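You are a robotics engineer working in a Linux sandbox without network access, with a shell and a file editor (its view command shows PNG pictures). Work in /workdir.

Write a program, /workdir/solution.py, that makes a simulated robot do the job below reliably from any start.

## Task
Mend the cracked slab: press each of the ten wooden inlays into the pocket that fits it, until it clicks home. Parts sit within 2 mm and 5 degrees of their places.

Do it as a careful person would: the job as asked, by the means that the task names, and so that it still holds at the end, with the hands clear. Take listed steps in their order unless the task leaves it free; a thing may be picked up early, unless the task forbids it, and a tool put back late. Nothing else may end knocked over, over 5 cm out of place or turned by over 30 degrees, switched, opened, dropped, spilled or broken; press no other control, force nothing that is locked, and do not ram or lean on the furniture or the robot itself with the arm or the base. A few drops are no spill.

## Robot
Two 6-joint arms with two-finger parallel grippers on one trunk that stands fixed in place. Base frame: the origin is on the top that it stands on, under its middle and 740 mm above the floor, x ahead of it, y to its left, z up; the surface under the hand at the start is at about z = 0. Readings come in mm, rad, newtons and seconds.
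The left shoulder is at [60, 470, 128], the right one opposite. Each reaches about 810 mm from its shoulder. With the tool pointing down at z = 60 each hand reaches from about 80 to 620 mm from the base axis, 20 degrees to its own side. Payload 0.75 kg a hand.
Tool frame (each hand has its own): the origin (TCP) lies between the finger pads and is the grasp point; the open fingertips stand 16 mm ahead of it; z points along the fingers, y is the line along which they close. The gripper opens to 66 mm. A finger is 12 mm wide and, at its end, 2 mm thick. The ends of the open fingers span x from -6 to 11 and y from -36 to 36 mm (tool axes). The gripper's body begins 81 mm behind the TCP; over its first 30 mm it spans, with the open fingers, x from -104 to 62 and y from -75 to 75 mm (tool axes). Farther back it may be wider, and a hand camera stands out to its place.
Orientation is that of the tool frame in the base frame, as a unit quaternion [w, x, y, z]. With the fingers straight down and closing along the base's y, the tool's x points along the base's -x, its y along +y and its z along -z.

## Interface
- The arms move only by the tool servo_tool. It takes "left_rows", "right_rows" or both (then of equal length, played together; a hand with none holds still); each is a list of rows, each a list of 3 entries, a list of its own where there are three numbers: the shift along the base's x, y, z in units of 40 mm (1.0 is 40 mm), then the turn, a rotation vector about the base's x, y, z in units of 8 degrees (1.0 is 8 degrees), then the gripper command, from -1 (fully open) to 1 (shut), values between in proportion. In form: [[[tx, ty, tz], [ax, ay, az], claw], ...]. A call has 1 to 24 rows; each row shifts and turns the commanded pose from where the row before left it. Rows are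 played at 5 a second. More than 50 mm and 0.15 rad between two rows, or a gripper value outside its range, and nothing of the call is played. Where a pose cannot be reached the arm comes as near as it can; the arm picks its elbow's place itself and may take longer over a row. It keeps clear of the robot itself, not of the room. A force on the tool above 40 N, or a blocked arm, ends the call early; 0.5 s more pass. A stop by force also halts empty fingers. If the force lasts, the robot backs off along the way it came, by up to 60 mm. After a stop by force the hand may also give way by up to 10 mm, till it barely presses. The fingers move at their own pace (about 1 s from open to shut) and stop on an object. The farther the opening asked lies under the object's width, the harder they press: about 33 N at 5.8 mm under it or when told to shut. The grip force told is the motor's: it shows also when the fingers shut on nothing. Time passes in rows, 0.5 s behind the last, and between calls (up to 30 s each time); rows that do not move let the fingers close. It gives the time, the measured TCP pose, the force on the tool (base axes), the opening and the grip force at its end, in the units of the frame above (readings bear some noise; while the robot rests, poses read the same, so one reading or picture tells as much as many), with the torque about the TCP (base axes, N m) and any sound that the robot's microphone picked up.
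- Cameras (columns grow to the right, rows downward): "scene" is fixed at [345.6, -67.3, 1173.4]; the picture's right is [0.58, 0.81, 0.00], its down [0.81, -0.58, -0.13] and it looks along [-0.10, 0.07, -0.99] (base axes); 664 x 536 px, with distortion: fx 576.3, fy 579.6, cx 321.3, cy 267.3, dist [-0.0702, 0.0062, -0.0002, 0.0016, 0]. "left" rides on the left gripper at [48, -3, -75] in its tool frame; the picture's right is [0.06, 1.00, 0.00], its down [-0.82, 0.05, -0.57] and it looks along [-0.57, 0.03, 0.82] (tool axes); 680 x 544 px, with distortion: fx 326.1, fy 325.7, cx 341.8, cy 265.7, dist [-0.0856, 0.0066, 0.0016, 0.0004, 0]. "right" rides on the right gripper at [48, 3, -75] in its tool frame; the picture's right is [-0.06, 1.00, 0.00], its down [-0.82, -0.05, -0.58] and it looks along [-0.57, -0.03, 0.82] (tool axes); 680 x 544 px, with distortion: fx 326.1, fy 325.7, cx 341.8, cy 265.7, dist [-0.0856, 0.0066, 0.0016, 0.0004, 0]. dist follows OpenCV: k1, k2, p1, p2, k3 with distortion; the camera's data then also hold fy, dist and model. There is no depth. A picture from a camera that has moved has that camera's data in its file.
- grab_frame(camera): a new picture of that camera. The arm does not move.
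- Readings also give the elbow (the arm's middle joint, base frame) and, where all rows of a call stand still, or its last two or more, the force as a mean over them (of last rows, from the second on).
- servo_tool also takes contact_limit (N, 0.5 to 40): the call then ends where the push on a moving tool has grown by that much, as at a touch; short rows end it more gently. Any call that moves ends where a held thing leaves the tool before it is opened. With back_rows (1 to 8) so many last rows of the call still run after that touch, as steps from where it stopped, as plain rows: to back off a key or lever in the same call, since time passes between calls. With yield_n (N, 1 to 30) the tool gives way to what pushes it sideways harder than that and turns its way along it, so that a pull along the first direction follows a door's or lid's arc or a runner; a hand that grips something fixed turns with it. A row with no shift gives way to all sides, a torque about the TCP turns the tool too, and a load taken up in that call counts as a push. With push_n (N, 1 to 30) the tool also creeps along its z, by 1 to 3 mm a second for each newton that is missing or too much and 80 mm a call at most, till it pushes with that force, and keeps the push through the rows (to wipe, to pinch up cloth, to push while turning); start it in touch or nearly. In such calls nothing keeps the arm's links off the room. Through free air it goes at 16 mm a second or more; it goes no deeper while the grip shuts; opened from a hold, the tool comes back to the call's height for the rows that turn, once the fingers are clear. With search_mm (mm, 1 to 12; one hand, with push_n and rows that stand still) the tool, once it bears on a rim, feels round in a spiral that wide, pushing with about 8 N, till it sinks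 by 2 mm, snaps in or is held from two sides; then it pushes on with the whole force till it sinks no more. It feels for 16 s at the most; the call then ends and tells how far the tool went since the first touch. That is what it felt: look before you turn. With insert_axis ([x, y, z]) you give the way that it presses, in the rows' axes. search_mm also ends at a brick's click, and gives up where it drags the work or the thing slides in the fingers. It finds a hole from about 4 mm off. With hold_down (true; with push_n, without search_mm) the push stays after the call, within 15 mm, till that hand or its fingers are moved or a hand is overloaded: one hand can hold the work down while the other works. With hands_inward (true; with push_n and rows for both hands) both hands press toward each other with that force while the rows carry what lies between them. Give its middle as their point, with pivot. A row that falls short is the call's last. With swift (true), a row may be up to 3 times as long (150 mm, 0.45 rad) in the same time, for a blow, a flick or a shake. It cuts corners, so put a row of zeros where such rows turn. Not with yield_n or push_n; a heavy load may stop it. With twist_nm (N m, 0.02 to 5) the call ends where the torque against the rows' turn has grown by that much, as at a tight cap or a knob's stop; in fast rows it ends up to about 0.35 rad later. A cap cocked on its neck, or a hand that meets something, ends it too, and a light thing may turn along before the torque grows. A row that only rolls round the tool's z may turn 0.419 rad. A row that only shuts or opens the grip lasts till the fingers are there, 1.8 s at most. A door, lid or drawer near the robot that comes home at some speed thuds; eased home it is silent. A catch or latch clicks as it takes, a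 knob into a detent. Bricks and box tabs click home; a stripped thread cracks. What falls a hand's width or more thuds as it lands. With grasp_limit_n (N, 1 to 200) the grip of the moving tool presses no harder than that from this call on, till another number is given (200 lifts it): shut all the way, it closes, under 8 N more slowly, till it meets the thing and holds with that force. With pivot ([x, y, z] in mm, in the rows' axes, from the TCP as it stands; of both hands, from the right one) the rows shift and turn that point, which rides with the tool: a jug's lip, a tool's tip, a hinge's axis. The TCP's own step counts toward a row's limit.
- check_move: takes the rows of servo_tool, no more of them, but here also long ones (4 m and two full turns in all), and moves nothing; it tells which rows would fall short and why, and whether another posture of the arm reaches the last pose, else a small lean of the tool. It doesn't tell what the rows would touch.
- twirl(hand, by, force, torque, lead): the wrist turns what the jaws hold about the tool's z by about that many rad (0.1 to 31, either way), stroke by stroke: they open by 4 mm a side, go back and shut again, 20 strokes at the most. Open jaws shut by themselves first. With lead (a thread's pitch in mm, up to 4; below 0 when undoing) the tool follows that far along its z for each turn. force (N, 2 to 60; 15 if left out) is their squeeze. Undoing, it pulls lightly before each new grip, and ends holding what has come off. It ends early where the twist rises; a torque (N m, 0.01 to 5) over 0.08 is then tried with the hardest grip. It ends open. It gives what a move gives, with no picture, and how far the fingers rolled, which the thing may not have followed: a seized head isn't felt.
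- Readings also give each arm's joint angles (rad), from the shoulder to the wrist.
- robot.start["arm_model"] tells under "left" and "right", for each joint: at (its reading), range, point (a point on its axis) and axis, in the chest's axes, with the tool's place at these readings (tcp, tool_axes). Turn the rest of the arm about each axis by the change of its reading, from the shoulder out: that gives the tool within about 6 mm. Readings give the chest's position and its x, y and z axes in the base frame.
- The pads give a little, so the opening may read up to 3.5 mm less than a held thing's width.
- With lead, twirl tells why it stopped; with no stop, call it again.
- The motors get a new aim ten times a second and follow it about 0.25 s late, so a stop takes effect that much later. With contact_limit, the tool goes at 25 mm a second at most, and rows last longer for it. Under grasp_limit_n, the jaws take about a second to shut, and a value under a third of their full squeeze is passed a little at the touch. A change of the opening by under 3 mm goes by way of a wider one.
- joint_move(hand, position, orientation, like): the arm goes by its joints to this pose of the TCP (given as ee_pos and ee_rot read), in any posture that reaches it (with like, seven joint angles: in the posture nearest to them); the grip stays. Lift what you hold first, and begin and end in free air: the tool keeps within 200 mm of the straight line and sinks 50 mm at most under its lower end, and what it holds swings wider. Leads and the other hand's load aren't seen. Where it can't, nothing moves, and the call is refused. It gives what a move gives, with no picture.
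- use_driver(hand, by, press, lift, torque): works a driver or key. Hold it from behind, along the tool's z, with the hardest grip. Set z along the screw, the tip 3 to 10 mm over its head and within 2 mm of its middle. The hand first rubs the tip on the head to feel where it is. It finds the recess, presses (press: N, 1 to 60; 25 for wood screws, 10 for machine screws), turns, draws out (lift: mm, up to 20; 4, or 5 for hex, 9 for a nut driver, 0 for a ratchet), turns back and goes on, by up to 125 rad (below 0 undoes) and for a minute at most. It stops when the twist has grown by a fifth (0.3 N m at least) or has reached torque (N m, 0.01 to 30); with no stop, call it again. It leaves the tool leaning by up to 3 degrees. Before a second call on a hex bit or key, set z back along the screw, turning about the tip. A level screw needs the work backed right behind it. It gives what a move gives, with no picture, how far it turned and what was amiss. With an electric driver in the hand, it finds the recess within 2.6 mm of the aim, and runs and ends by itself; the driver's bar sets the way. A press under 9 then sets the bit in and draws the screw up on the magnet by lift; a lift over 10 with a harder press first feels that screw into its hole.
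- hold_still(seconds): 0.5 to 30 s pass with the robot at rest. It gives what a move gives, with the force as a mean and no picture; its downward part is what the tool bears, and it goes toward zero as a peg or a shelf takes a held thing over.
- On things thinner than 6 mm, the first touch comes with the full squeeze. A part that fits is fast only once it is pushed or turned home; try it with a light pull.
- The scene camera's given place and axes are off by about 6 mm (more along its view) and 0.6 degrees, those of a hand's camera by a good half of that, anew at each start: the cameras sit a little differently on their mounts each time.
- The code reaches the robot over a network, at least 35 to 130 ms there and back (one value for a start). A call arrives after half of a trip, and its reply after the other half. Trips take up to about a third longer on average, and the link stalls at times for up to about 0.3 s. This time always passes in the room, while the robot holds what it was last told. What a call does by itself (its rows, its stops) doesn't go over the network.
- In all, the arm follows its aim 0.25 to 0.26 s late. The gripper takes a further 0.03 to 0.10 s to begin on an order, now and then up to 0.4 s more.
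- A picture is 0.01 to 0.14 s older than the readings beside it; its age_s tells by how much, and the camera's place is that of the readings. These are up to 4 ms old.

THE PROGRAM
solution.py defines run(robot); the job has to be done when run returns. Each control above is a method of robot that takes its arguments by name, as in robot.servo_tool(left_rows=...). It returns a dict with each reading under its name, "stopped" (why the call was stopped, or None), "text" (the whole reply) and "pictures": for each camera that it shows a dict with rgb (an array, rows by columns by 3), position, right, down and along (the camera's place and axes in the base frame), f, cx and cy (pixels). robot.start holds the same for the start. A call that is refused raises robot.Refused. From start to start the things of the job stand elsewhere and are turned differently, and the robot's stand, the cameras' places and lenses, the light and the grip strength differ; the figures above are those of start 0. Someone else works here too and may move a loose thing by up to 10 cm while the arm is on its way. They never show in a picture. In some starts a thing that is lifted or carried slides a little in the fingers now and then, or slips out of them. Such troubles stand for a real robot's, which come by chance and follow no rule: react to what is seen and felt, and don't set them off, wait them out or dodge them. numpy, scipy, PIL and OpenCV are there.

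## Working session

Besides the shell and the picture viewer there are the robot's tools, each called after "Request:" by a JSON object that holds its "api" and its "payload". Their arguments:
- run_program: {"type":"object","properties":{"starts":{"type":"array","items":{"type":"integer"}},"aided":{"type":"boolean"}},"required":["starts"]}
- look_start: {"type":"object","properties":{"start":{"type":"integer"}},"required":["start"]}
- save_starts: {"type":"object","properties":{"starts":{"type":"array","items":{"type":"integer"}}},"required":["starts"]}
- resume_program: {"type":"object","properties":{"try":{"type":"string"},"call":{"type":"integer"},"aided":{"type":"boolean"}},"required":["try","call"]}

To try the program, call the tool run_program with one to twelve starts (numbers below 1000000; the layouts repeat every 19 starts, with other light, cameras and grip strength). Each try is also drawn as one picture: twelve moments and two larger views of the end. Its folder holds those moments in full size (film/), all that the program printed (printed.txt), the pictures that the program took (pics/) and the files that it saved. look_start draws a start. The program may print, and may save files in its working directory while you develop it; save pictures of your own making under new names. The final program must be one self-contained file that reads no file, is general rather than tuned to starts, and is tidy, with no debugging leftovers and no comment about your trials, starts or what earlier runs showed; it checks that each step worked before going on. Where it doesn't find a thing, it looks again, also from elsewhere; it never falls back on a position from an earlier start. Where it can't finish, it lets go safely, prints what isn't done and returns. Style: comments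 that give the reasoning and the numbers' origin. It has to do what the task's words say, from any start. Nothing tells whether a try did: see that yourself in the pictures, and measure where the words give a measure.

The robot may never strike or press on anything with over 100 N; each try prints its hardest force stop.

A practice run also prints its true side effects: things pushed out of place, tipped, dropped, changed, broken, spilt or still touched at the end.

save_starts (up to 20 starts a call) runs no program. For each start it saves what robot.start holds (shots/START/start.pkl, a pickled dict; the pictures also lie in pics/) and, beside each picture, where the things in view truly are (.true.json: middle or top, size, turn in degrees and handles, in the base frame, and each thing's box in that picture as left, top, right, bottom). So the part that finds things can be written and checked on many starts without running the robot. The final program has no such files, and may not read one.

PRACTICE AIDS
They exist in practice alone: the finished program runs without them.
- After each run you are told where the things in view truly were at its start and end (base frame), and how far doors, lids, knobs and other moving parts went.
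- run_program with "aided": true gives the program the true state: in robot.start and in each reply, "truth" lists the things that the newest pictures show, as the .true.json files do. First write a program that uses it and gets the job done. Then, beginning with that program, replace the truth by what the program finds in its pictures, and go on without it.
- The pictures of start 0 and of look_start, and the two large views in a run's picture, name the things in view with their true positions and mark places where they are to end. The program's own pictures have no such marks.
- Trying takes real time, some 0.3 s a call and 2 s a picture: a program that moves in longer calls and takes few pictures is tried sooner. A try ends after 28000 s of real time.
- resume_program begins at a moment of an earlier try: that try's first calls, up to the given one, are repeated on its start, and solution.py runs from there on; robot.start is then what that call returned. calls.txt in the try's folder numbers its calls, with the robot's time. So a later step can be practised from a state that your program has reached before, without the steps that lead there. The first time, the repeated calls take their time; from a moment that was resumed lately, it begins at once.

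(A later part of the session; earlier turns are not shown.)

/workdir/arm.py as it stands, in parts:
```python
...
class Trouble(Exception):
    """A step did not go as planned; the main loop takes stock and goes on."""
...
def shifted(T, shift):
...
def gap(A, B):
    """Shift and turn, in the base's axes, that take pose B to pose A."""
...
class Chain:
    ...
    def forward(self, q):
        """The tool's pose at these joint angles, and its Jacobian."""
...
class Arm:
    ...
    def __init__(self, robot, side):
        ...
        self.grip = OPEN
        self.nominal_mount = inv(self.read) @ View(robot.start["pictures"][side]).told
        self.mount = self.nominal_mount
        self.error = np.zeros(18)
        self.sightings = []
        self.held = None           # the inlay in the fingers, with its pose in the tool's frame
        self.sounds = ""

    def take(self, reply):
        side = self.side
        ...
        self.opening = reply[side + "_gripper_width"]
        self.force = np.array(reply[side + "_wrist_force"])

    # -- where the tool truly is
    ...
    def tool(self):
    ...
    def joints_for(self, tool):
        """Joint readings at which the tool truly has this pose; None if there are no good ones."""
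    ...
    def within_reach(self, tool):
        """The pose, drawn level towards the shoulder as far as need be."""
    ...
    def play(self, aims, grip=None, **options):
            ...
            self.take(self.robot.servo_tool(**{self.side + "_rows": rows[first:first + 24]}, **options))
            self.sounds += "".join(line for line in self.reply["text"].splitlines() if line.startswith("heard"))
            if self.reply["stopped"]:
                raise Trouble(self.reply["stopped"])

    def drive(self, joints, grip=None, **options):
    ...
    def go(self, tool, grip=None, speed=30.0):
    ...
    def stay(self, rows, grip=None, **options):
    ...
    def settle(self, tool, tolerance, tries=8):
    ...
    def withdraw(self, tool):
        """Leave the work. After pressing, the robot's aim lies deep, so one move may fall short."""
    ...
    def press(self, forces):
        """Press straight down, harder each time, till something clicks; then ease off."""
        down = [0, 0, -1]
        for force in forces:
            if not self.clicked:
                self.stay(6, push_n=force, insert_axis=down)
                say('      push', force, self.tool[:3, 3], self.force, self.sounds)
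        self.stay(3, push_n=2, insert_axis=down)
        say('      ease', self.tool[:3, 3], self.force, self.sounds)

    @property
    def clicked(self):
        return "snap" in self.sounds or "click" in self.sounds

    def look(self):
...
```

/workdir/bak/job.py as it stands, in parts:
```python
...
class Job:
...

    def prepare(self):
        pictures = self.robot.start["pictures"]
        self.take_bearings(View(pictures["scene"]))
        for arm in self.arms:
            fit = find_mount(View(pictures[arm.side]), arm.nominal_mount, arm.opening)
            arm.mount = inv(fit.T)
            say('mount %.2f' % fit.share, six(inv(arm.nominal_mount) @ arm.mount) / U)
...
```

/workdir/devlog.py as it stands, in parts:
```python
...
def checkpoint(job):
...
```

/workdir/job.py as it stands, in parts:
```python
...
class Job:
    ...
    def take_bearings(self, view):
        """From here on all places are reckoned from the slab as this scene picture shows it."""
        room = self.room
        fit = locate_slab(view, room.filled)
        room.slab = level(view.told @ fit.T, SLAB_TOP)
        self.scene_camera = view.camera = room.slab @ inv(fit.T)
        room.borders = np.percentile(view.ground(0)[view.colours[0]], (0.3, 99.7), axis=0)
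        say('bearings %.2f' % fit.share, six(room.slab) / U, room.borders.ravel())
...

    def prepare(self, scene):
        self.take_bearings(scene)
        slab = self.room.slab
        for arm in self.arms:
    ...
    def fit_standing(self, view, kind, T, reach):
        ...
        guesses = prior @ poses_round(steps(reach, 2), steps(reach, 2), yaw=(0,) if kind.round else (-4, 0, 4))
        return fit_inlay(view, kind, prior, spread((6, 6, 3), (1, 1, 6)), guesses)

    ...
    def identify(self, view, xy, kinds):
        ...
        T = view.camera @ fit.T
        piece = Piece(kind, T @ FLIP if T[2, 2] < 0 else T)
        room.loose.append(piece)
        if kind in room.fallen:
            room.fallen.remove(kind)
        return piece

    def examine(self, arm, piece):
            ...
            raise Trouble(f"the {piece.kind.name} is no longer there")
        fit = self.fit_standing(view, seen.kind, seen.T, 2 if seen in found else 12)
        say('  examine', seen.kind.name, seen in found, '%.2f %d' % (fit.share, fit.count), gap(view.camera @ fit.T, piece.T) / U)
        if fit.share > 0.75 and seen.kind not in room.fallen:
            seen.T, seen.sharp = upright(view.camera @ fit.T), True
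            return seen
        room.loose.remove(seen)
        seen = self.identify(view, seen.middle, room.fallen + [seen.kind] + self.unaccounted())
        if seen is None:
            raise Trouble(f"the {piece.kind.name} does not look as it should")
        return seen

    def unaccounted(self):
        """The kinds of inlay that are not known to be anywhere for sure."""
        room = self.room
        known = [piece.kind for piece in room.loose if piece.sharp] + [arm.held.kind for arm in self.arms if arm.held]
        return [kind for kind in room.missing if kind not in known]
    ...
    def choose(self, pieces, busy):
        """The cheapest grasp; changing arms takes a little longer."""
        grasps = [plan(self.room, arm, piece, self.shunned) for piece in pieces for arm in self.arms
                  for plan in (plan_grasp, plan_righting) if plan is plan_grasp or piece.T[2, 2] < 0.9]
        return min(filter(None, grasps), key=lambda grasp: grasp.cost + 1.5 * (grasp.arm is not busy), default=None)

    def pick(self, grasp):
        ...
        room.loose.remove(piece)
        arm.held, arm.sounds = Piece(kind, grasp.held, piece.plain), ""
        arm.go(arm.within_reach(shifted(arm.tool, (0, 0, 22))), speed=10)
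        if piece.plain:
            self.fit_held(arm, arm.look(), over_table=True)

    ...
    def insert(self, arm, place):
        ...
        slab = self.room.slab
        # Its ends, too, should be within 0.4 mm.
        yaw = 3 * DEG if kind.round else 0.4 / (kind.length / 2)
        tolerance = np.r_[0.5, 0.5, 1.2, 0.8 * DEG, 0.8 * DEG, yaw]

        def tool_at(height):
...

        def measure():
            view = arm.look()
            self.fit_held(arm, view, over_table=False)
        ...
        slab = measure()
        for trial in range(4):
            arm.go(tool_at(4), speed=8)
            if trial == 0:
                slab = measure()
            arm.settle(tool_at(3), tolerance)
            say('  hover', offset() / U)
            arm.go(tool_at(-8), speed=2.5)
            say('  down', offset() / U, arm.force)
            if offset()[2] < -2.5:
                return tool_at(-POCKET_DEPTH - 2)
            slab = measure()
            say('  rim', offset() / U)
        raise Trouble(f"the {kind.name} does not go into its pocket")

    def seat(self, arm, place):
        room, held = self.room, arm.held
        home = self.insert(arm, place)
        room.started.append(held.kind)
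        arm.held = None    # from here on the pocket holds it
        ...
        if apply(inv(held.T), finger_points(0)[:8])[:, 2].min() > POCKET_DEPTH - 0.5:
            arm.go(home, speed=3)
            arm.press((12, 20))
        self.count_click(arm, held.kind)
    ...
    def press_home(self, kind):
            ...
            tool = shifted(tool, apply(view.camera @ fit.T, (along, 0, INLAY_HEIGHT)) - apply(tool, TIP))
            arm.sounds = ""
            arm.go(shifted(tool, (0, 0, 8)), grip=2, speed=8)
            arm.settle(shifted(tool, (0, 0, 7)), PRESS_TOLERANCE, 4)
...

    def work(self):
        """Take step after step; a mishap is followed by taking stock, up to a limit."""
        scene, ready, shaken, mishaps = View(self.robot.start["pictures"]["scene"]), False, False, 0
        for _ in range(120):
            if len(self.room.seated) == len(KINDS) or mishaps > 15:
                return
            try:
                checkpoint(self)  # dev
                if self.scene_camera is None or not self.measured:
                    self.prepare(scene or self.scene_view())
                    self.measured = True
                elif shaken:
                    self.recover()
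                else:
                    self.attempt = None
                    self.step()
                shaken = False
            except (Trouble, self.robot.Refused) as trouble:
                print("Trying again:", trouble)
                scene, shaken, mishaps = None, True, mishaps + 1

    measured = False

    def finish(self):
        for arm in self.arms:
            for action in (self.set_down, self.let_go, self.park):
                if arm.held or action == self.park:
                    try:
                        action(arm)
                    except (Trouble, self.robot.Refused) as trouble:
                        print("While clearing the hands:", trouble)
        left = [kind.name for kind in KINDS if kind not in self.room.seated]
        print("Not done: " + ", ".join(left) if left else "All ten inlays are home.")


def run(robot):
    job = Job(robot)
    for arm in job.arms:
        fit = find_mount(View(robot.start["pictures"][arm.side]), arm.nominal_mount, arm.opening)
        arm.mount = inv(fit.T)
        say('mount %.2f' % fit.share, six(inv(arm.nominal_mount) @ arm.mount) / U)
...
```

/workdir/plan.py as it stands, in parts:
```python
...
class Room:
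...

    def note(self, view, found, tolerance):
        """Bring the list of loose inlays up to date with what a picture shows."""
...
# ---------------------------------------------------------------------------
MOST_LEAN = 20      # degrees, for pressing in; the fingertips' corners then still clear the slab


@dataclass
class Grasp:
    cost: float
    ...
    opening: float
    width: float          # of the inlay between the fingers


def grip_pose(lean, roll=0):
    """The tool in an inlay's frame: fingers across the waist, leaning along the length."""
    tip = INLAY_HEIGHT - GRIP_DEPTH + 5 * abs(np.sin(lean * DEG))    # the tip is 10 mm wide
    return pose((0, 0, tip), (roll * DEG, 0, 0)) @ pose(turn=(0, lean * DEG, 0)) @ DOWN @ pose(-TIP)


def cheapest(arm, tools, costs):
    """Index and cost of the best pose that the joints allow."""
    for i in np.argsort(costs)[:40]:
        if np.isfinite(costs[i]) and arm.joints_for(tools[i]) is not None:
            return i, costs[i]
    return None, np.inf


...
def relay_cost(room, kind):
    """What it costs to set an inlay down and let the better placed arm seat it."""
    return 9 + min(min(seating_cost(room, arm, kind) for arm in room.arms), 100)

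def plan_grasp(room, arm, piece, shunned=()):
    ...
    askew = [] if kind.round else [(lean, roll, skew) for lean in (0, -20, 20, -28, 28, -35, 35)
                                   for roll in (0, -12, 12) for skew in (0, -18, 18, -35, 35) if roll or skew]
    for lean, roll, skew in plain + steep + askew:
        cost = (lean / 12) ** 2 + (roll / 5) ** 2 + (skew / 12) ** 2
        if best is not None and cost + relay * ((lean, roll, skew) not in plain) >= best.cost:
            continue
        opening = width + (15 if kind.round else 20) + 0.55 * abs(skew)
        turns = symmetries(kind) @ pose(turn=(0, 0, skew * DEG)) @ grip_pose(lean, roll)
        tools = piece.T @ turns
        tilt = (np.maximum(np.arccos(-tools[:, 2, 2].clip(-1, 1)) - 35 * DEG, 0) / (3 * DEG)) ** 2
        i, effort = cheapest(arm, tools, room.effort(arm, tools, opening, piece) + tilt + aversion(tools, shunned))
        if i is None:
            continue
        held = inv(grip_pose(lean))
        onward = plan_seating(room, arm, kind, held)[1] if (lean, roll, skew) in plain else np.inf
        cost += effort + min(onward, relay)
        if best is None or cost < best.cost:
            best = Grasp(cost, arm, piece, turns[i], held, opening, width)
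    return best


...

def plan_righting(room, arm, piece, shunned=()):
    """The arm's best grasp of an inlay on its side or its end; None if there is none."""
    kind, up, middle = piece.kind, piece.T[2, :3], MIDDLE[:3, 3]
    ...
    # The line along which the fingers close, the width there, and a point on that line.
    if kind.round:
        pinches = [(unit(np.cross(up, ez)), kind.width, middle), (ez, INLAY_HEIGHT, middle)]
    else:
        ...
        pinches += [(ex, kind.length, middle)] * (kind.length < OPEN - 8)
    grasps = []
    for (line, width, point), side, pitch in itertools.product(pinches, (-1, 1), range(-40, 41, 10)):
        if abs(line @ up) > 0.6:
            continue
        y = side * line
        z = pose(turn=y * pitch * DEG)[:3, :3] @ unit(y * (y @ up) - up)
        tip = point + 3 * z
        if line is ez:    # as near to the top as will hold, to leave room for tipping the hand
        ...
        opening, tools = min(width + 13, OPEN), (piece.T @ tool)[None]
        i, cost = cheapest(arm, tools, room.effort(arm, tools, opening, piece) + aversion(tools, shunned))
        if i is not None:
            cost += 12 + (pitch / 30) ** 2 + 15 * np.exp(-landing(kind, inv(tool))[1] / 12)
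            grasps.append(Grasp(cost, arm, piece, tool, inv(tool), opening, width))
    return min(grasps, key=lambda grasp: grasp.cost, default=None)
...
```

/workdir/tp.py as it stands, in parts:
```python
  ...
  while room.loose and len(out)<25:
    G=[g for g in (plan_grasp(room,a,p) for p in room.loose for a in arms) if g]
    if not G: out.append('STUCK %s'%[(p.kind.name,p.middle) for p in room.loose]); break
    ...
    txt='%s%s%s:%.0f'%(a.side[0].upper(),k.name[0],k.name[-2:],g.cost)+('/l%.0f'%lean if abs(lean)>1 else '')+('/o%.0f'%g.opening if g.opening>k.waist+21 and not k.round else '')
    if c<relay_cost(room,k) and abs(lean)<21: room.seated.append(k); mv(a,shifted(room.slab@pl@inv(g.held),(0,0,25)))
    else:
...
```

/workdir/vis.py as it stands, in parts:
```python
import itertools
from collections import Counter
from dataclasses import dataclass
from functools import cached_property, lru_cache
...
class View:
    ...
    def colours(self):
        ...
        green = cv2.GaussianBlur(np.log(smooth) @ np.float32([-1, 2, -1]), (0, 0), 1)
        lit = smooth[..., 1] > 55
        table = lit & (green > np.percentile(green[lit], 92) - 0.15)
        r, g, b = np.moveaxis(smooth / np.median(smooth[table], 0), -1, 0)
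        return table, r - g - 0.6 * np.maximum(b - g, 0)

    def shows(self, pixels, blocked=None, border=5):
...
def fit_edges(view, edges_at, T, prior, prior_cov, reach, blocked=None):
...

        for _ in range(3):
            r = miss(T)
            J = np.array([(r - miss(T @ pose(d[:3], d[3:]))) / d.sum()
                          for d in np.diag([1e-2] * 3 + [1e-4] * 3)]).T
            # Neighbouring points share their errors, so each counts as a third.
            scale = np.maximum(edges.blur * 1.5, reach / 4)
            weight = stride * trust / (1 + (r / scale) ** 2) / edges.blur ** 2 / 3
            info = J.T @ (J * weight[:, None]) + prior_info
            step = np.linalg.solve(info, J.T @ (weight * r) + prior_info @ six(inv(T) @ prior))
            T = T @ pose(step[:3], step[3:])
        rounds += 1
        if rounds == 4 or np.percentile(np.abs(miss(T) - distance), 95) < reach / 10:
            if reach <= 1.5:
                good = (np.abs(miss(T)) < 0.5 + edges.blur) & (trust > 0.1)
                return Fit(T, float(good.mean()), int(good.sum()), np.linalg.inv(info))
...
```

```bash
cd /workdir && cp vis.py arm.py plan.py job.py bak/ && python - <<'E'
from lay import *
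for s in range(19):
    d=pickle.load(open(f'shots/{s}/start.pkl','rb'))
    T=truth(s); sl=T.pop('slab'); txt=[]
    sh={h:np.array(d['arm_model'][h]['point'][0])[:2]+np.array(d['chest position'])[:2] for h in('left','right')}
    for n,t in T.items():
        xy=np.array(t['centre'][:2]); h=min(sh,key=lambda h:np.linalg.norm(xy-sh[h])); o=xy-sh[h]; r=np.hypot(*o)
        off=(t['yaw']-90-np.degrees(np.arctan2(o[1],o[0]))+90)%180-90
        if r<200 or r>570: txt.append('%s%s(%d,%d) r%d off%d'%(n[0],n[-2:],*xy,r,off))
    print(s,np.round(sl['centre'][:2]),round(sl['yaw']),txt)
print(sh)
E
cat runs/016_start4/printed.txt | grep -n -B6 -A3 "Trying" | cut -c1-200 | head -90
```

```text
0 [318.   0.] -90 ['b72(550,137) r592 off30', 'b56(240,-493) r181 off-28', 'r16(523,-78) r606 off-21']
1 [318.  50.] -90 ['b64(234,536) r186 off88', 'b80(492,93) r573 off52', 'r16(496,-45) r608 off-52']
2 [368. 100.] -90 ['r22(655,-185) r659 off-60']
3 [318.   0.] -90 ['b88(226,-440) r168 off-42', 'b64(258,470) r198 off-15', 'b40(506,88) r587 off-36']
4 [368. -50.] -90 ['b88(572,-122) r619 off-57', 'b80(627,69) r694 off56', 'b48(208,-514) r154 off84', 'r16(512,34) r628 off-59']
5 [368. -50.] -90 ['r30(592,-69) r666 off-9']
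6 [ 318. -100.] -90 ['b88(559,-90) r627 off-36']
7 [368. -50.] -90 ['b48(598,-108) r648 off11']
8 [318.   0.] -90 ['b56(501,-99) r576 off2', 'b40(592,181) r605 off-8']
9 [ 318. -100.] -90 ['b64(601,55) r681 off74', 'b48(111,-334) r145 off25', 'b40(528,-1) r662 off-42', 'r16(185,-387) r149 off-24']
10 [368. -50.] -90 ['b88(599,-198) r603 off-55', 'b72(535,38) r642 off16']
11 [368. -50.] -90 ['b72(154,315) r181 off19', 'b56(641,-143) r666 off-76']
12 [318. 100.] -90 ['b64(83,292) r179 off-11']
13 [318.   0.] -90 ['b72(489,70) r586 off-24']
14 [368.  50.] -90 ['b64(220,437) r163 off33', 'b56(139,-316) r173 off-44', 'b40(168,355) r157 off-12']
15 [368. -50.] -90 ['b88(551,-68) r634 off63', 'b72(541,89) r613 off15']
16 [368.  50.] -90 ['b80(223,365) r193 off-14', 'r16(539,52) r635 off-61']
17 [368.  50.] -90 []
18 [318.   0.] -90 ['b88(50,-273) r197 off-11', 'b72(223,379) r186 off80']
{'left': array([ 60.1, 470. ]), 'right': array([  60.1, -470. ])}
126-  hover [ 0.3 -0.2  1.7  0.3  0.2 -0.4]
127-  down [ 0.2  0.9 -3.7  0.1  0.6 -0.4] [-1.7 -2.2  2.6]
128-    #170 240.4  ['heard: snap']
129-      push 12 [455.8 -34.   49.7] [-1.  -3.3 14.2] heard: snap
130-      ease [455.6 -34.1  49.7] [-3.1 -3.7  2. ] heard: snap
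131-pick butterfly 40 right 7.1 [ 229.4 -511.7   11. ] call 174
132:Trying again: the butterfly 40 is no longer there
133-  scene slab 0.95 [-0.3 -0.1 -1.1  0.  -0.  -0.1]
134-survey [('r30', 260, 246), ('b40', 326, 234), ('b88', 598, -122), ('b80', 656, 69), ('b72', 485, 358), ('b40', 229, -512)]
135-pick butterfly 40 right 7.2 [ 229.4 -511.7   11. ] call 182
--
140-    #188 270.4  ["right hand out of reach, approached as far as the arm can: row 1 (row 1: the arm would meet the robot's body; short by 13.0 mm and 0.017 rad)"]
141-    #189 271.2  ["right hand out of reach, approached as far as the arm can: row 1 (row 1: the arm would meet the robot's body; short by 18.0 mm and 0.035 rad)"]
142-    #190 271.9  ["right hand out of reach, approached as far as the arm can: row 1 (row 1: the arm would meet the robot's body; short by 17.0 mm and 0.035 rad)"]
143-    #191 272.7  ["right hand out of reach, approached as far as the arm can: row 1 (row 1: the arm would meet the robot's body; short by 18.0 mm and 0.035 rad)"]
144-    #192 273.5  ["right hand out of reach, approached as far as the arm can: row 1 (row 1: the arm would meet the robot's body; short by 18.0 mm and 0.035 rad)"]
145-      unsettled [  0.8  -0.7 -31.4   2.9  -2.7   0.4]
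146:Trying again: the fingers don't get round the butterfly 48
147-  scene slab 0.95 [-0.  -0.1 -0.9  0.  -0.   0. ]
148-survey [('r30', 260, 246), ('b40', 326, 234), ('b88', 598, -122), ('b80', 656, 69), ('b72', 485, 358), ('b48', 228, -509)]
149-pick round 30 left 9.0 [259.7 245.6  11. ] call 197
--
298-    #412 605.4  ["right hand out of reach, approached as far as the arm can: row 1 (row 1: the arm would meet the robot's body; short by 13.0 mm and 0.017 rad)"]
299-    #413 606.1  ["right hand out of reach, approached as far as the arm can: row 1 (row 1: the arm would meet the robot's body; short by 16.0 mm and 0.017 rad)"]
300-    #414 606.9  ["right hand out of reach, approached as far as the arm can: row 1 (row 1: the arm would meet the robot's body; short by 16.0 mm and 0.017 rad)"]
301-    #415 607.6  ["right hand out of reach, approached as far as the arm can: row 1 (row 1: the arm would meet the robot's body; short by 15.0 mm and 0.017 rad)"]
302-    #416 608.4  ["right hand out of reach, approached as far as the arm can: row 1 (row 1: the arm would meet the robot's body; short by 15.0 mm and 0.017 rad)"]
303-      unsettled [ -1.9  -6.2 -26.7   0.3  -1.1   0.8]
304:Trying again: the fingers don't get round the butterfly 48
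305-  scene slab 0.94 [-0.2 -0.3 -3.6 -0.  -0.  -0. ]
306-survey [('b48', 228, -509)]
307-pick butterfly 48 right 11.3 [ 228.3 -509.1   11.5] call 421
--
312-    #427 624.6  ["right hand out of reach, approached as far as the arm can: row 1 (row 1: the arm would meet the robot's body; short by 8.0 mm and 0.017 rad)"]
313-    #428 625.4  ["right hand out of reach, approached as far as the arm can: row 1 (row 1: the arm would meet the robot's body; short by 9.0 mm and 0.017 rad)"]
314-    #429 626.2  ["right hand out of reach, approached as far as the arm can: row 1 (row 1: the arm would meet the robot's body; short by 10.0 mm and 0.017 rad)"]
315-    #430 626.9  ["right hand out of reach, approached as far as the arm can: row 1 (row 1: the arm would meet the robot's body; short by 11.0 mm and 0.017 rad)"]
316-    #431 627.7  ["right hand out of reach, approached as far as the arm can: row 1 (row 1: the arm would meet the robot's body; short by 10.0 mm and 0.017 rad)"]
317-      unsettled [ -0.1  -6.7 -17.1  -0.6  -0.9  -0. ]
318:Trying again: the fingers don't get round the butterfly 48
319-  scene slab 0.94 [-0.2 -0.3 -3.5 -0.  -0.   0. ]
320-survey [('b48', 229, -509)]
321-pick butterfly 48 right 11.7 [ 229.1 -509.    12.1] call 436
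--
326-    #442 640.8  ["right hand out of reach, approached as far as the arm can: row 1 (row 1: the arm would meet the robot's body; short by 12.0 mm and 0.035 rad)"]
327-    #443 641.6  ["right hand out of reach, approached as far as the arm can: row 1 (row 1: the arm would meet the robot's body; short by 14.0 mm and 0.035 rad)"]
328-    #444 642.4  ["right hand out of reach, approached as far as the arm can: row 1 (row 1: the arm would meet the robot's body; short by 15.0 mm and 0.035 rad)"]
329-    #445 643.1  ["right hand out of reach, approached as far as the arm can: row 1 (row 1: the arm would meet the robot's body; short by 15.0 mm and 0.035 rad)"]
330-    #446 643.9  ["right hand out of reach, approached as far as the arm can: row 1 (row 1: the arm would meet the robot's body; short by 14.0 mm and 0.035 rad)"]
331-      unsettled [  4.9   8.4 -24.9  -0.6  -1.2  -0.6]
332:Trying again: the fingers don't get round the butterfly 48
333-  scene slab 0.95 [-0.2 -0.4 -3.7 -0.  -0.  -0. ]
334-survey [('b48', 229, -509)]
335-pick butterfly 48 right 13.9 [ 228.6 -508.8   11.8] call 451
--
340-    #458 660.7  ["right hand out of reach, approached as far as the arm can: row 1 (row 1: the arm would meet the robot's body; short by 11.0 mm and 0.017 rad)"]
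341-    #459 661.5  ["right hand out of reach, approached as far as the arm can: row 1 (row 1: the arm would meet the robot's body; short by 16.0 mm and 0.035 rad)"]
342-    #460 662.2  ["right hand out of reach, approached as far as the arm can: row 1 (row 1: the arm would meet the robot's body; short by 15.0 mm and 0.035 rad)"]
343-    #461 663.0  ["right hand out of reach, approached as far as the arm can: row 1 (row 1: the arm would meet the robot's body; short by 15.0 mm and 0.035 rad)"]
344-    #462 663.8  ["right hand out of reach, approached as far as the arm can: row 1 (row 1: the arm would meet the robot's body; short by 15.0 mm and 0.035 rad)"]
345-      unsettled [  4.3   7.  -25.6   0.9  -0.8  -0.3]
346:Trying again: the fingers don't get round the butterfly 48
347-  scene slab 0.94 [-0.2 -0.3 -3.5 -0.  -0.  -0. ]
348-survey [('b48', 228, -509)]
349-pick butterfly 48 right 16.1 [ 228.3 -509.    12.9] call 467
--
354-    #473 680.1  ["right hand out of reach, approached as far as the arm can: row 1 (row 1: the arm would meet the robot's body; short by 11.0 mm and 0.017 rad)"]
355-    #474 680.8  ["right hand out of reach, approached as far as the arm can: row 1 (row 1: the arm would meet the robot's body; short by 16.0 mm and 0.017 rad)"]
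356-    #475 681.6  ["right hand out of reach, approached as far as the arm can: row 1 (row 1: the arm would meet the robot's body; short by 15.0 mm and 0.017 rad)"]
357-    #476 682.4  ["right hand out of reach, approached as far as the arm can: row 1 (row 1: the arm would meet the robot's body; short by 15.0 mm and 0.017 rad)"]
358-    #477 683.1  ["right hand out of reach, approached as far as the arm can: row 1 (row 1: the arm would meet the robot's body; short by 16.0 mm and 0.017 rad)"]
359-      unsettled [ -1.6  -9.2 -25.2  -0.1  -1.1   0.4]
360:Trying again: the fingers don't get round the butterfly 48
361-  scene slab 0.94 [-0.2 -0.3 -3.7 -0.  -0.  -0. ]
362-survey [('b48', 228, -509)]
363-pick butterfly 48 right 16.8 [ 228.5 -509.1   11.2] call 482
--
368-    #488 699.4  ["right hand out of reach, approached as far as the arm can: row 1 (row 1: the arm would meet the robot's body; short by 13.0 mm and 0.035 rad)"]
369-    #489 700.2  ["right hand out of reach, approached as far as the arm can: row 1 (row 1: the arm would meet the robot's body; short by 18.0 mm and 0.035 rad)"]
370-    #490 701.0  ["right hand out of reach, approached as far as the arm can: row 1 (row 1: the arm would meet the robot's body; short by 17.0 mm and 0.035 rad)"]
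371-    #491 702.0  ["right hand out of reach, approached as far as the arm can: row 1 (row 1: the arm would meet the robot's body; short by 17.0 mm and 0.035 rad)"]
372-    #492 702.7  ["right hand out of reach, approached as far as the arm can: row 1 (row 1: the arm would meet the robot's body; short by 17.0 mm and 0.035 rad)"]
373-      unsettled [  3.5   3.4 -30.2  -0.5  -0.5  -0.4]
374:Trying again: the fingers don't get round the butterfly 48
375-  scene slab 0.94 [-0.2 -0.3 -3.6 -0.  -0.   0. ]
376-survey [('b48', 229, -509)]
377-pick butterfly 48 right 17.5 [ 228.6 -509.1   12.8] call 497
--
382-    #503 717.0  ["right hand out of reach, approached as far as the arm can: row 1 (row 1: the arm would meet the robot's body; short by 6.0 mm and 0.017 rad)"]
383-    #504 717.7  ["right hand out of reach, approached as far as the arm can: row 1 (row 1: the arm would meet the robot's body; short by 10.0 mm and 0.017 rad)"]
```

```bash
cd /workdir && python - <<'E'
import re
def sub(f,a,b,n=1):
    s=open(f).read(); assert s.count(a)>=1,(f,a); assert n==0 or s.count(a)==n,(f,a,s.count(a)); open(f,'w').write(s.replace(a,b))

# ---- arm
sub('arm.py','''        self.sounds = ""

    def take''','''        self.clicked = False       # a catch has snapped in, and has not popped out since
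        self.popped_at = []        # where the tool was when one popped out

    def take''')
sub('arm.py','''        self.force = np.array(reply[side + "_wrist_force"])
''','''        self.force = np.array(reply[side + "_wrist_force"])  # dev

    def listen(self):
        heard = " ".join(line for line in self.reply["text"].splitlines() if line.startswith("heard"))
        for sound in re.findall("snap|click|pop", heard):
            self.clicked = sound != "pop"
            if sound == "pop":
                self.popped_at.append(self.tool[:3, 3])
''')
sub('arm.py','''            self.sounds += "".join(line for line in self.reply["text"].splitlines() if line.startswith("heard"))
            if self.reply["stopped"]:
                raise Trouble(self.reply["stopped"])
''','''            self.listen()
            if self.reply["stopped"]:
                self.lead = np.zeros(6)    # after a stop the robot aims where the arm is
                if "search_mm" not in options:    # a search always tells why it ended
                    raise Trouble(self.reply["stopped"])
''')
sub('arm.py','''        down = [0, 0, -1]
        for force in forces:
            if not self.clicked:
                self.stay(6, push_n=force, insert_axis=down)
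                say('      push', force, self.tool[:3, 3], self.force, self.sounds)
        self.stay(3, push_n=2, insert_axis=down)
        say('      ease', self.tool[:3, 3], self.force, self.sounds)

    @property
    def clicked(self):
        return "snap" in self.sounds or "click" in self.sounds
''','''        for force in forces:
            if not self.clicked:
                self.push(6, force)
        self.push(3, 2)

    def push(self, rows, force, **options):
        self.stay(rows, push_n=force, insert_axis=[0, 0, -1], **options)
        say('      push', force, *options, self.tool[:3, 3], self.force, self.clicked)
''')
sub('vis.py','import itertools\n','import itertools\nimport re\n')

# ---- plan
sub('plan.py','''def grip_pose(lean, roll=0):
    """The tool in an inlay's frame: fingers across the waist, leaning along the length."""
    tip = INLAY_HEIGHT - GRIP_DEPTH + 5 * abs(np.sin(lean * DEG))    # the tip is 10 mm wide
''','''def grip_pose(lean, roll=0, depth=GRIP_DEPTH):
    """The tool in an inlay's frame: fingers across the waist, leaning along the length."""
    tip = INLAY_HEIGHT - depth + 5 * abs(np.sin(lean * DEG))    # the tip is 10 mm wide
''')
sub('plan.py','''def cheapest(arm, tools, costs):
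    """Index and cost of the best pose that the joints allow."""
    for i in np.argsort(costs)[:40]:
        if np.isfinite(costs[i]) and arm.joints_for(tools[i]) is not None:
            return i, costs[i]
    return None, np.inf
''','''def own_crowding(arm, q, opening):
    """Cost of nearing the arm's own column, which the robot keeps clear of by its readings.

    The radii are those at which check_move begins to object, give or take 12 mm.
    """
    points = apply(arm.chain.forward(q)[0], np.concatenate([finger_points(opening), BODY]))
    radius = np.linalg.norm(points[:, :2] - arm.chain.points[0, :2], axis=1)
    room = (radius - np.interp(points[:, 2], (20, 65, 110), (117, 102, 83))).min()
    return np.inf if room < -10 else (max(16 - room, 0) / 3) ** 2


def cheapest(arm, tools, costs, opening=30):
    """Index and cost of the best pose that the arm can take."""
    best, least = None, np.inf
    for i in np.argsort(costs)[:40]:
        q = arm.joints_for(tools[i]) if costs[i] < least else None
        cost = np.inf if q is None else costs[i] + own_crowding(arm, q, opening)
        if cost < least:
            best, least = i, cost
    return best, least
''')
sub('plan.py','''    width: float          # of the inlay between the fingers
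''','''    width: float          # of the inlay between the fingers
    at_waist: bool
''')
sub('plan.py','''                                   for roll in (0, -12, 12) for skew in (0, -18, 18, -35, 35) if roll or skew]
    for lean, roll, skew in plain + steep + askew:
        cost = (lean / 12) ** 2 + (roll / 5) ** 2 + (skew / 12) ** 2
        if best is not None and cost + relay * ((lean, roll, skew) not in plain) >= best.cost:
            continue
        opening = width + (15 if kind.round else 20) + 0.55 * abs(skew)
        turns = symmetries(kind) @ pose(turn=(0, 0, skew * DEG)) @ grip_pose(lean, roll)
        tools = piece.T @ turns
        tilt = (np.maximum(np.arccos(-tools[:, 2, 2].clip(-1, 1)) - 35 * DEG, 0) / (3 * DEG)) ** 2
        i, effort = cheapest(arm, tools, room.effort(arm, tools, opening, piece) + tilt + aversion(tools, shunned))
        if i is None:
            continue
        held = inv(grip_pose(lean))
        onward = plan_seating(room, arm, kind, held)[1] if (lean, roll, skew) in plain else np.inf
        cost += effort + min(onward, relay)
        if best is None or cost < best.cost:
            best = Grasp(cost, arm, piece, turns[i], held, opening, width)
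    return best
''','''                                   for roll in (0, -12, 12, -22, 22) for skew in (0, -18, 18, -35, 35) if roll or skew]
    for lean, roll, skew in plain + steep + askew:
        direct = (lean, roll, skew) in plain
        cost = (lean / 12) ** 2 + (roll / 5) ** 2 + (skew / 12) ** 2
        if best is not None and cost + relay * (not direct) >= best.cost:
            continue
        # A grasp that only serves to move the inlay may go deeper, and is the surer for it.
        depth = GRIP_DEPTH if direct else INLAY_HEIGHT / 2
        opening = width + (15 if kind.round else 20) + 0.55 * abs(skew)
        turns = symmetries(kind) @ pose(turn=(0, 0, skew * DEG)) @ grip_pose(lean, roll, depth)
        tools = piece.T @ turns
        tilt = (np.maximum(np.arccos(-tools[:, 2, 2].clip(-1, 1)) - 35 * DEG, 0) / (3 * DEG)) ** 2
        costs = room.effort(arm, tools, opening, piece) + tilt + aversion(tools, shunned)
        i, effort = cheapest(arm, tools, costs, opening)
        if i is None:
            continue
        held = inv(grip_pose(lean, 0, depth))
        cost += effort + min(plan_seating(room, arm, kind, held)[1] if direct else np.inf, relay)
        if best is None or cost < best.cost:
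            best = Grasp(cost, arm, piece, turns[i], held, opening, width, True)
    return best
''')
sub('plan.py','''def plan_righting(room, arm, piece, shunned=()):
    """The arm's best grasp of an inlay on its side or its end; None if there is none."""''','''def plan_odd_grasp(room, arm, piece, shunned=()):
    """The arm's best grasp by the ends or the flat faces, to right or move an inlay; None if there is none."""''')
sub('plan.py','''        i, cost = cheapest(arm, tools, room.effort(arm, tools, opening, piece) + aversion(tools, shunned))
        if i is not None:
            cost += 12 + (pitch / 30) ** 2 + 15 * np.exp(-landing(kind, inv(tool))[1] / 12)
            grasps.append(Grasp(cost, arm, piece, tool, inv(tool), opening, width))''','''        i, cost = cheapest(arm, tools, room.effort(arm, tools, opening, piece) + aversion(tools, shunned), opening)
        if i is not None:
            cost += relay + 3 + (pitch / 30) ** 2 + 15 * np.exp(-landing(kind, inv(tool))[1] / 12)
            grasps.append(Grasp(cost, arm, piece, tool, inv(tool), opening, width, False))''')
sub('plan.py','''    if kind.round:
        pinches = [(unit(np.cross(up, ez)), kind.width, middle), (ez, INLAY_HEIGHT, middle)]''','''    if kind.round:
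        pinches = [] if piece.flat else [(unit(np.cross(up, ez)), kind.width, middle), (ez, INLAY_HEIGHT, middle)]''')
sub('plan.py','''    grasps = []
    for (line''','''    grasps, relay = [], relay_cost(room, kind)
    for (line''')

# ---- job
sub('job.py','''        grasps = [plan(self.room, arm, piece, self.shunned) for piece in pieces for arm in self.arms
                  for plan in (plan_grasp, plan_righting) if plan is plan_grasp or piece.T[2, 2] < 0.9]
        return min(filter(None, grasps), key=lambda grasp: grasp.cost + 1.5 * (grasp.arm is not busy), default=None)
''','''        grasps = []
        for plan in (plan_grasp, plan_odd_grasp):
            grasps += filter(None, (plan(self.room, arm, piece, self.shunned) for piece in pieces for arm in self.arms))
            if any(grasp.cost < RELAY for grasp in grasps):
                break
        return min(grasps, key=lambda grasp: grasp.cost + 1.5 * (grasp.arm is not busy), default=None)
''')
sub('plan.py','return 9 + min(min(','return RELAY + min(min(')
sub('plan.py','''clear the slab


@dataclass''','''clear the slab
RELAY = 9           # the cost of setting an inlay down on the way; an easy grasp costs 0 to 2


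@dataclass''')
sub('job.py','''        arm.held, arm.sounds = Piece(kind, grasp.held, piece.plain), ""
        arm.go(arm.within_reach(shifted(arm.tool, (0, 0, 22))), speed=10)
        if piece.plain:
''','''        arm.held, arm.clicked = Piece(kind, grasp.held, piece.plain and grasp.at_waist), False
        arm.go(arm.within_reach(shifted(arm.tool, (0, 0, 22))), speed=10)
        if arm.held.sharp:
''')
sub('job.py','''            arm.sounds = ""
''','''            arm.clicked = False
''')
sub('job.py','''        # Its ends, too, should be within 0.4 mm.
        yaw = 3 * DEG if kind.round else 0.4 / (kind.length / 2)
        tolerance = np.r_[0.5, 0.5, 1.2, 0.8 * DEG, 0.8 * DEG, yaw]
''','''        # Its ends, too, should be within 0.5 mm.
        yaw = 3 * DEG if kind.round else 0.5 / (kind.length / 2)
        tolerance = np.r_[0.7, 0.7, 1.5, DEG, DEG, yaw]
''')
sub('job.py','''        for trial in range(4):
            arm.go(tool_at(4), speed=8)
            if trial == 0:
                slab = measure()
            arm.settle(tool_at(3), tolerance)
            say('  hover', offset() / U)
            arm.go(tool_at(-8), speed=2.5)
            say('  down', offset() / U, arm.force)
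            if offset()[2] < -2.5:
                return tool_at(-POCKET_DEPTH - 2)
            slab = measure()
            say('  rim', offset() / U)
''','''        for _ in range(3):
            arm.go(tool_at(4), speed=8)
            slab = measure()
            arm.settle(tool_at(3), tolerance, 6)
            say('  hover', offset() / U)
            arm.go(tool_at(-8), speed=2.5)
            say('  down', offset() / U, arm.force)
            if not engaged():    # it stands on the rim, and has to feel its way
                arm.push(2, 12, search_mm=4)
                say('  searched', offset() / U)
            if engaged():
                return
            arm.withdraw(tool_at(12))
''')
sub('job.py','''        def measure():
''','''        def engaged():
            # On the rim the soft arm may read as much as 3 mm deep.
            return arm.clicked or offset()[2] < -5

        def measure():
''')
sub('job.py','''        home = self.insert(arm, place)
''','''        self.insert(arm, place)
''')
sub('job.py','''            arm.go(home, speed=3)
            arm.press((12, 20))''','''            arm.press((12, 12, 20))''')
sub('job.py','''        fit = self.fit_standing(view, seen.kind, seen.T, 2 if seen in found else 12)
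        say('  examine', seen.kind.name, seen in found, '%.2f %d' % (fit.share, fit.count), gap(view.camera @ fit.T, piece.T) / U)
        if fit.share > 0.75 and seen.kind not in room.fallen:
            seen.T, seen.sharp = upright(view.camera @ fit.T), True
            return seen
        room.loose.remove(seen)
''','''        room.loose.remove(seen)
        alike = [kind for kind in room.missing if kind.round == seen.kind.round]
        for kind in sorted(alike, key=lambda kind: abs(kind.length - seen.kind.length))[:3]:
            fit = self.fit_standing(view, kind, seen.T, 2 if seen in found and kind is seen.kind else 12)
            T = upright(view.camera @ fit.T)
            say('  examine', kind.name, seen in found, '%.2f %d' % (fit.share, fit.count), gap(view.camera @ fit.T, piece.T) / U)
            # An inlay of another size may fit as well, but then seems to lie above or below the table.
            if fit.share > 0.78 and abs(T[2, 3]) < 7:
                return room.add(Piece(kind, T))
''')
sub('job.py','''        piece = Piece(kind, T @ FLIP if T[2, 2] < 0 else T)
        room.loose.append(piece)
        if kind in room.fallen:
            room.fallen.remove(kind)
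        return piece
''','''        return room.add(Piece(kind, T @ FLIP if T[2, 2] < 0 else T))
''')
sub('plan.py','''    def note(self, view''','''    def add(self, piece):
        self.loose.append(piece)
        self.fallen = [kind for kind in self.fallen if kind != piece.kind]
        return piece

    def note(self, view''')
sub('job.py','''        return fit_inlay(view, kind, prior, spread((6, 6, 3), (1, 1, 6)), guesses)''','''        return fit_inlay(view, kind, prior, spread((6, 6, 3), (1, 1, 0.01 if kind.round else 6)), guesses)''')
sub('job.py','kind is seen.kind','kind == seen.kind')
s=open('job.py').read()
i=s.index('    def work(self):')
s=s[:i]+'''    def work(self):
        """Take step after step; a mishap is followed by taking stock, up to a limit."""
        action, mishaps = self.prepare, 0
        if self.room.loose: action = self.step  # dev
        for _ in range(150):
            try:
                checkpoint(self)  # dev
                self.attempt = None
                action()
                action = self.step
            except (Trouble, self.robot.Refused) as trouble:
                print("Trying again:", trouble)
                self.shunned += [] if self.attempt is None else [self.attempt]
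                action, mishaps = self.prepare if action == self.prepare else self.recover, mishaps + 1
            self.heed_pops()
            if len(self.room.seated) == len(KINDS) or mishaps > 20:
                return

    def heed_pops(self):
        """An inlay that was next to the hand when a catch popped has to be pressed again."""
        room = self.room
        for arm in self.arms:
            while arm.popped_at:
                place = arm.popped_at.pop()
                for kind in list(room.seated):
                    if Piece(kind, room.slab @ seat(kind)).distance(place) < 30:
                        room.seated.remove(kind)
                        room.started.append(kind)

    def put_down_here(self, arm):
        for _ in range(3):    # a push goes 80 mm at most
            arm.push(24, 3)
        self.let_go(arm)

    def finish(self):
        for arm in self.arms:
            for action in (self.set_down, self.put_down_here, self.park):
                if arm.held or action == self.park:
                    try:
                        action(arm)
                    except (Trouble, self.robot.Refused) as trouble:
                        print("While clearing the hands:", trouble)
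        left = [kind.name for kind in KINDS if kind not in self.room.seated]
        print("Not done: " + ", ".join(left) if left else "All ten inlays are home.")


def run(robot):
    job = Job(robot)
    job.work()
    job.finish()
'''
open('job.py','w').write(s)
sub('job.py','''        room = self.room
        if self.attempt is not None:
            self.shunned.append(self.attempt)
        for arm in self.arms:
            if arm in self.parked:''','''        room = self.room
        for arm in self.arms:
            if arm in self.parked:''')
sub('job.py','''    def prepare(self, scene):
        self.take_bearings(scene)
''','''    def prepare(self):
        if self.room.slab is not None:    # a second try, with the arms out of the camera's way
            for arm in self.arms:
                self.park(arm)
        self.take_bearings(self.scene_view())
''')
sub('arm.py','''        self.nominal_mount = inv(self.read) @ View(robot.start["pictures"][side]).told
        self.mount = self.nominal_mount
''','''        view = View(robot.start["pictures"][side])
        self.nominal_mount = inv(self.read) @ view.told
        self.mount = inv(find_mount(view, self.nominal_mount, self.opening).T)
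''')
sub('vis.py','''        lit = smooth[..., 1] > 55
        table = lit & (green > np.percentile(green[lit], 92) - 0.15)
        r, g, b = np.moveaxis(smooth / np.median(smooth[table], 0), -1, 0)
        return table, r - g - 0.6 * np.maximum(b - g, 0)
''','''        r, g, b = np.moveaxis(smooth - 4, -1, 0)
        glaring = (r > 248) & (r > g - 2) & (b < r - 25)    # pale wood, with its red cut off at white
        lit = (g > 51) & ~glaring
        table = lit & (green > np.percentile(green[lit], 92) - 0.15)
        r, g, b = np.moveaxis(smooth / np.median(smooth[table], 0), -1, 0)
        return table, np.maximum(r - g - 0.6 * np.maximum(b - g, 0), 0.3 * glaring - ~glaring)
''')
E
sed -i 's/0.3 \* glaring - ~glaring/np.where(glaring, 0.3, -1)/' vis.py
sed -i 's/G=\[g for g in (plan_grasp(room,a,p) for p in room.loose for a in arms) if g\]/G=[g for g in (plan_grasp(room,a,p) for p in room.loose for a in arms) if g]\n    if not any(g.cost<9 for g in G): G+=[g for g in (plan_odd_grasp(room,a,p) for p in room.loose for a in arms) if g]/; s/if c<relay_cost(room,k) and abs(lean)<21:/txt+=("" if g.at_waist else "ODD")+("/roll%.0f"%np.degrees(np.arcsin(g.tool[2,1])) if abs(g.tool[2,1])>.05 else "")\n    if g.at_waist and c<relay_cost(room,k) and abs(lean)<21 and apply(inv(g.held),finger_points(0)[:8])[:,2].min()>11.5:/' tp.py
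(python tp.py 3 4 9 14 1 > /tmp/a.txt &  python tp.py 2 5 11 12 15 > /tmp/b.txt; wait); cat /tmp/a.txt /tmp/b.txt
```

```text
3 12 5s gap39 Lb64:0 Lb80:0 Rr22:0 Rb56:1/l7 Rb48:2/l7 Rr16:2/l14 Lb72:3/l14 Rr30:5/l20 Rb88:9/l7>(138,-36) Lb88:0 Lb40:11/l14>(162,36) Rb40:0
4 15 7s gap31 Lb64:0 Rb56:0 Rr22:0 Lr16:6/l-20 Lb72:9>(211,36) Rb72:0 Lb40:9>(187,36) Rb40:0 Lr30:9>(187,36) Rr30:0 Rb88:17/l-20/o43>(211,-12) Lb88:0 Rb48:17 Lb80:31/l-35/o49>(502,206) Lb80:0/l7
9 14 6s gap29 Rb56:0 Rr30:0 Rr22:0 Rr16:1/l14 Lb80:2/l7 Rb48:2/l14 Rb88:9>(162,-36) Lb88:0 Lb72:9>(138,36) Rb72:0 Rb40:23/l-28/o38>(478,-158) Rb40:0 Lb64:35/l28/o50>(478,158) Lb64:0
14 14 5s gap30 Lb80:0 Rr22:0 Lb64:0/l7 Rb56:0/l7 Lb72:1/l7 Rr30:2/l-14 Rb88:9>(187,-36) Lb88:0 Rb48:9>(187,-36) Lb48:0 Lb40:10/l7>(162,36) Rb40:0 Rr16:10>(211,-36) Lr16:0/l7
1 12 5s gap40 Lb64:0 Rr22:0 Rb56:0 Lb72:0 Lb48:0 Rr30:2/l14 Lb80:2/l14 Rr16:6/l-20 Rb88:9>(138,-36) Lb88:0 Lb40:9>(162,36) Rb40:0
2 14 5s gap46 Lb64:0 Lb80:0 Lr16:0 Lb72:0 Lb56:1/l7 Lb40:5/l14 Rb88:9>(187,-36) Lb88:0 Rb48:9>(187,-36) Lb48:0 Lr30:9>(187,36) Rr30:0 Rr22:16/l28>(527,-231) Rr22:0
5 14 5s gap56 Lb64:0 Rb56:0 Rr22:0 Lb80:0/l7 Rb48:1/l7 Rr16:2/l14 Rb88:9>(211,-36) Lb88:0 Lb72:9>(187,36) Rb72:0 Lb40:9>(211,36) Rb40:0 Rr30:17/l-28>(527,-231) Rr30:0
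11 15 7s gap44 Lb64:0 Rr22:0 Lb80:0/l7 Rr16:2/l14 Rb88:9>(211,-36) Lb88:0 Lb72:9>(162,36) Rb72:0 Lb40:9>(187,36) Rb40:0 Lr30:9>(211,36) Rr30:0 Rb48:14/l7 Rb56:28/l-28/o38>(527,-231) Rb56:0
12 13 5s gap33 Lb64:0 Lb80:0 Lb72:0 Rr22:1/l7 Rb56:2/l7 Lb40:2/l14 Lr30:5/l20 Rb88:9>(138,-36) Lb88:0 Rb48:9>(138,-36) Lb48:0 Rr16:10/l-7>(162,-36) Lr16:0
15 13 5s gap55 Lb64:0 Rb56:0 Rr22:0 Rr30:0 Rb48:0/l7 Lb80:1/l7 Rr16:2/l14 Lb40:9>(211,36) Rb40:0 Lb72:12/l14>(211,12) Rb72:0 Rb88:19/l28/o43>(211,12) Lb88:0sed: -e expression #1, char 363: unknown option to 's'
```

Request:
{"api": "save_starts", "payload": {"starts": [100,101,102,103,104,105,106,107,108,109,110,111,112,113,114,115,116,117,118,119]}}

```text
shots/100: start.pkl, pics/000_scene.true.json, pics/000_right.true.json, pics/000_left.true.json
shots/101: start.pkl, pics/000_scene.true.json, pics/000_right.true.json, pics/000_left.true.json
shots/102: start.pkl, pics/000_scene.true.json, pics/000_right.true.json, pics/000_left.true.json
shots/103: start.pkl, pics/000_scene.true.json, pics/000_right.true.json, pics/000_left.true.json
shots/104: start.pkl, pics/000_scene.true.json, pics/000_right.true.json, pics/000_left.true.json
shots/105: start.pkl, pics/000_scene.true.json, pics/000_right.true.json, pics/000_left.true.json
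shots/106: start.pkl, pics/000_scene.true.json, pics/000_right.true.json, pics/000_left.true.json
shots/107: start.pkl, pics/000_scene.true.json, pics/000_right.true.json, pics/000_left.true.json
shots/108: start.pkl, pics/000_scene.true.json, pics/000_right.true.json, pics/000_left.true.json
shots/109: start.pkl, pics/000_scene.true.json, pics/000_right.true.json, pics/000_left.true.json
shots/110: start.pkl, pics/000_scene.true.json, pics/000_right.true.json, pics/000_left.true.json
shots/111: start.pkl, pics/000_scene.true.json, pics/000_right.true.json, pics/000_left.true.json
shots/112: start.pkl, pics/000_scene.true.json, pics/000_right.true.json, pics/000_left.true.json
shots/113: start.pkl, pics/000_scene.true.json, pics/000_right.true.json, pics/000_left.true.json
shots/114: start.pkl, pics/000_scene.true.json, pics/000_right.true.json, pics/000_left.true.json
shots/115: start.pkl, pics/000_scene.true.json, pics/000_right.true.json, pics/000_left.true.json
shots/116: start.pkl, pics/000_scene.true.json, pics/000_right.true.json, pics/000_left.true.json
shots/117: start.pkl, pics/000_scene.true.json, pics/000_right.true.json, pics/000_left.true.json
shots/118: start.pkl, pics/000_scene.true.json, pics/000_right.true.json, pics/000_left.true.json
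shots/119: start.pkl, pics/000_scene.true.json, pics/000_right.true.json, pics/000_left.true.json
```

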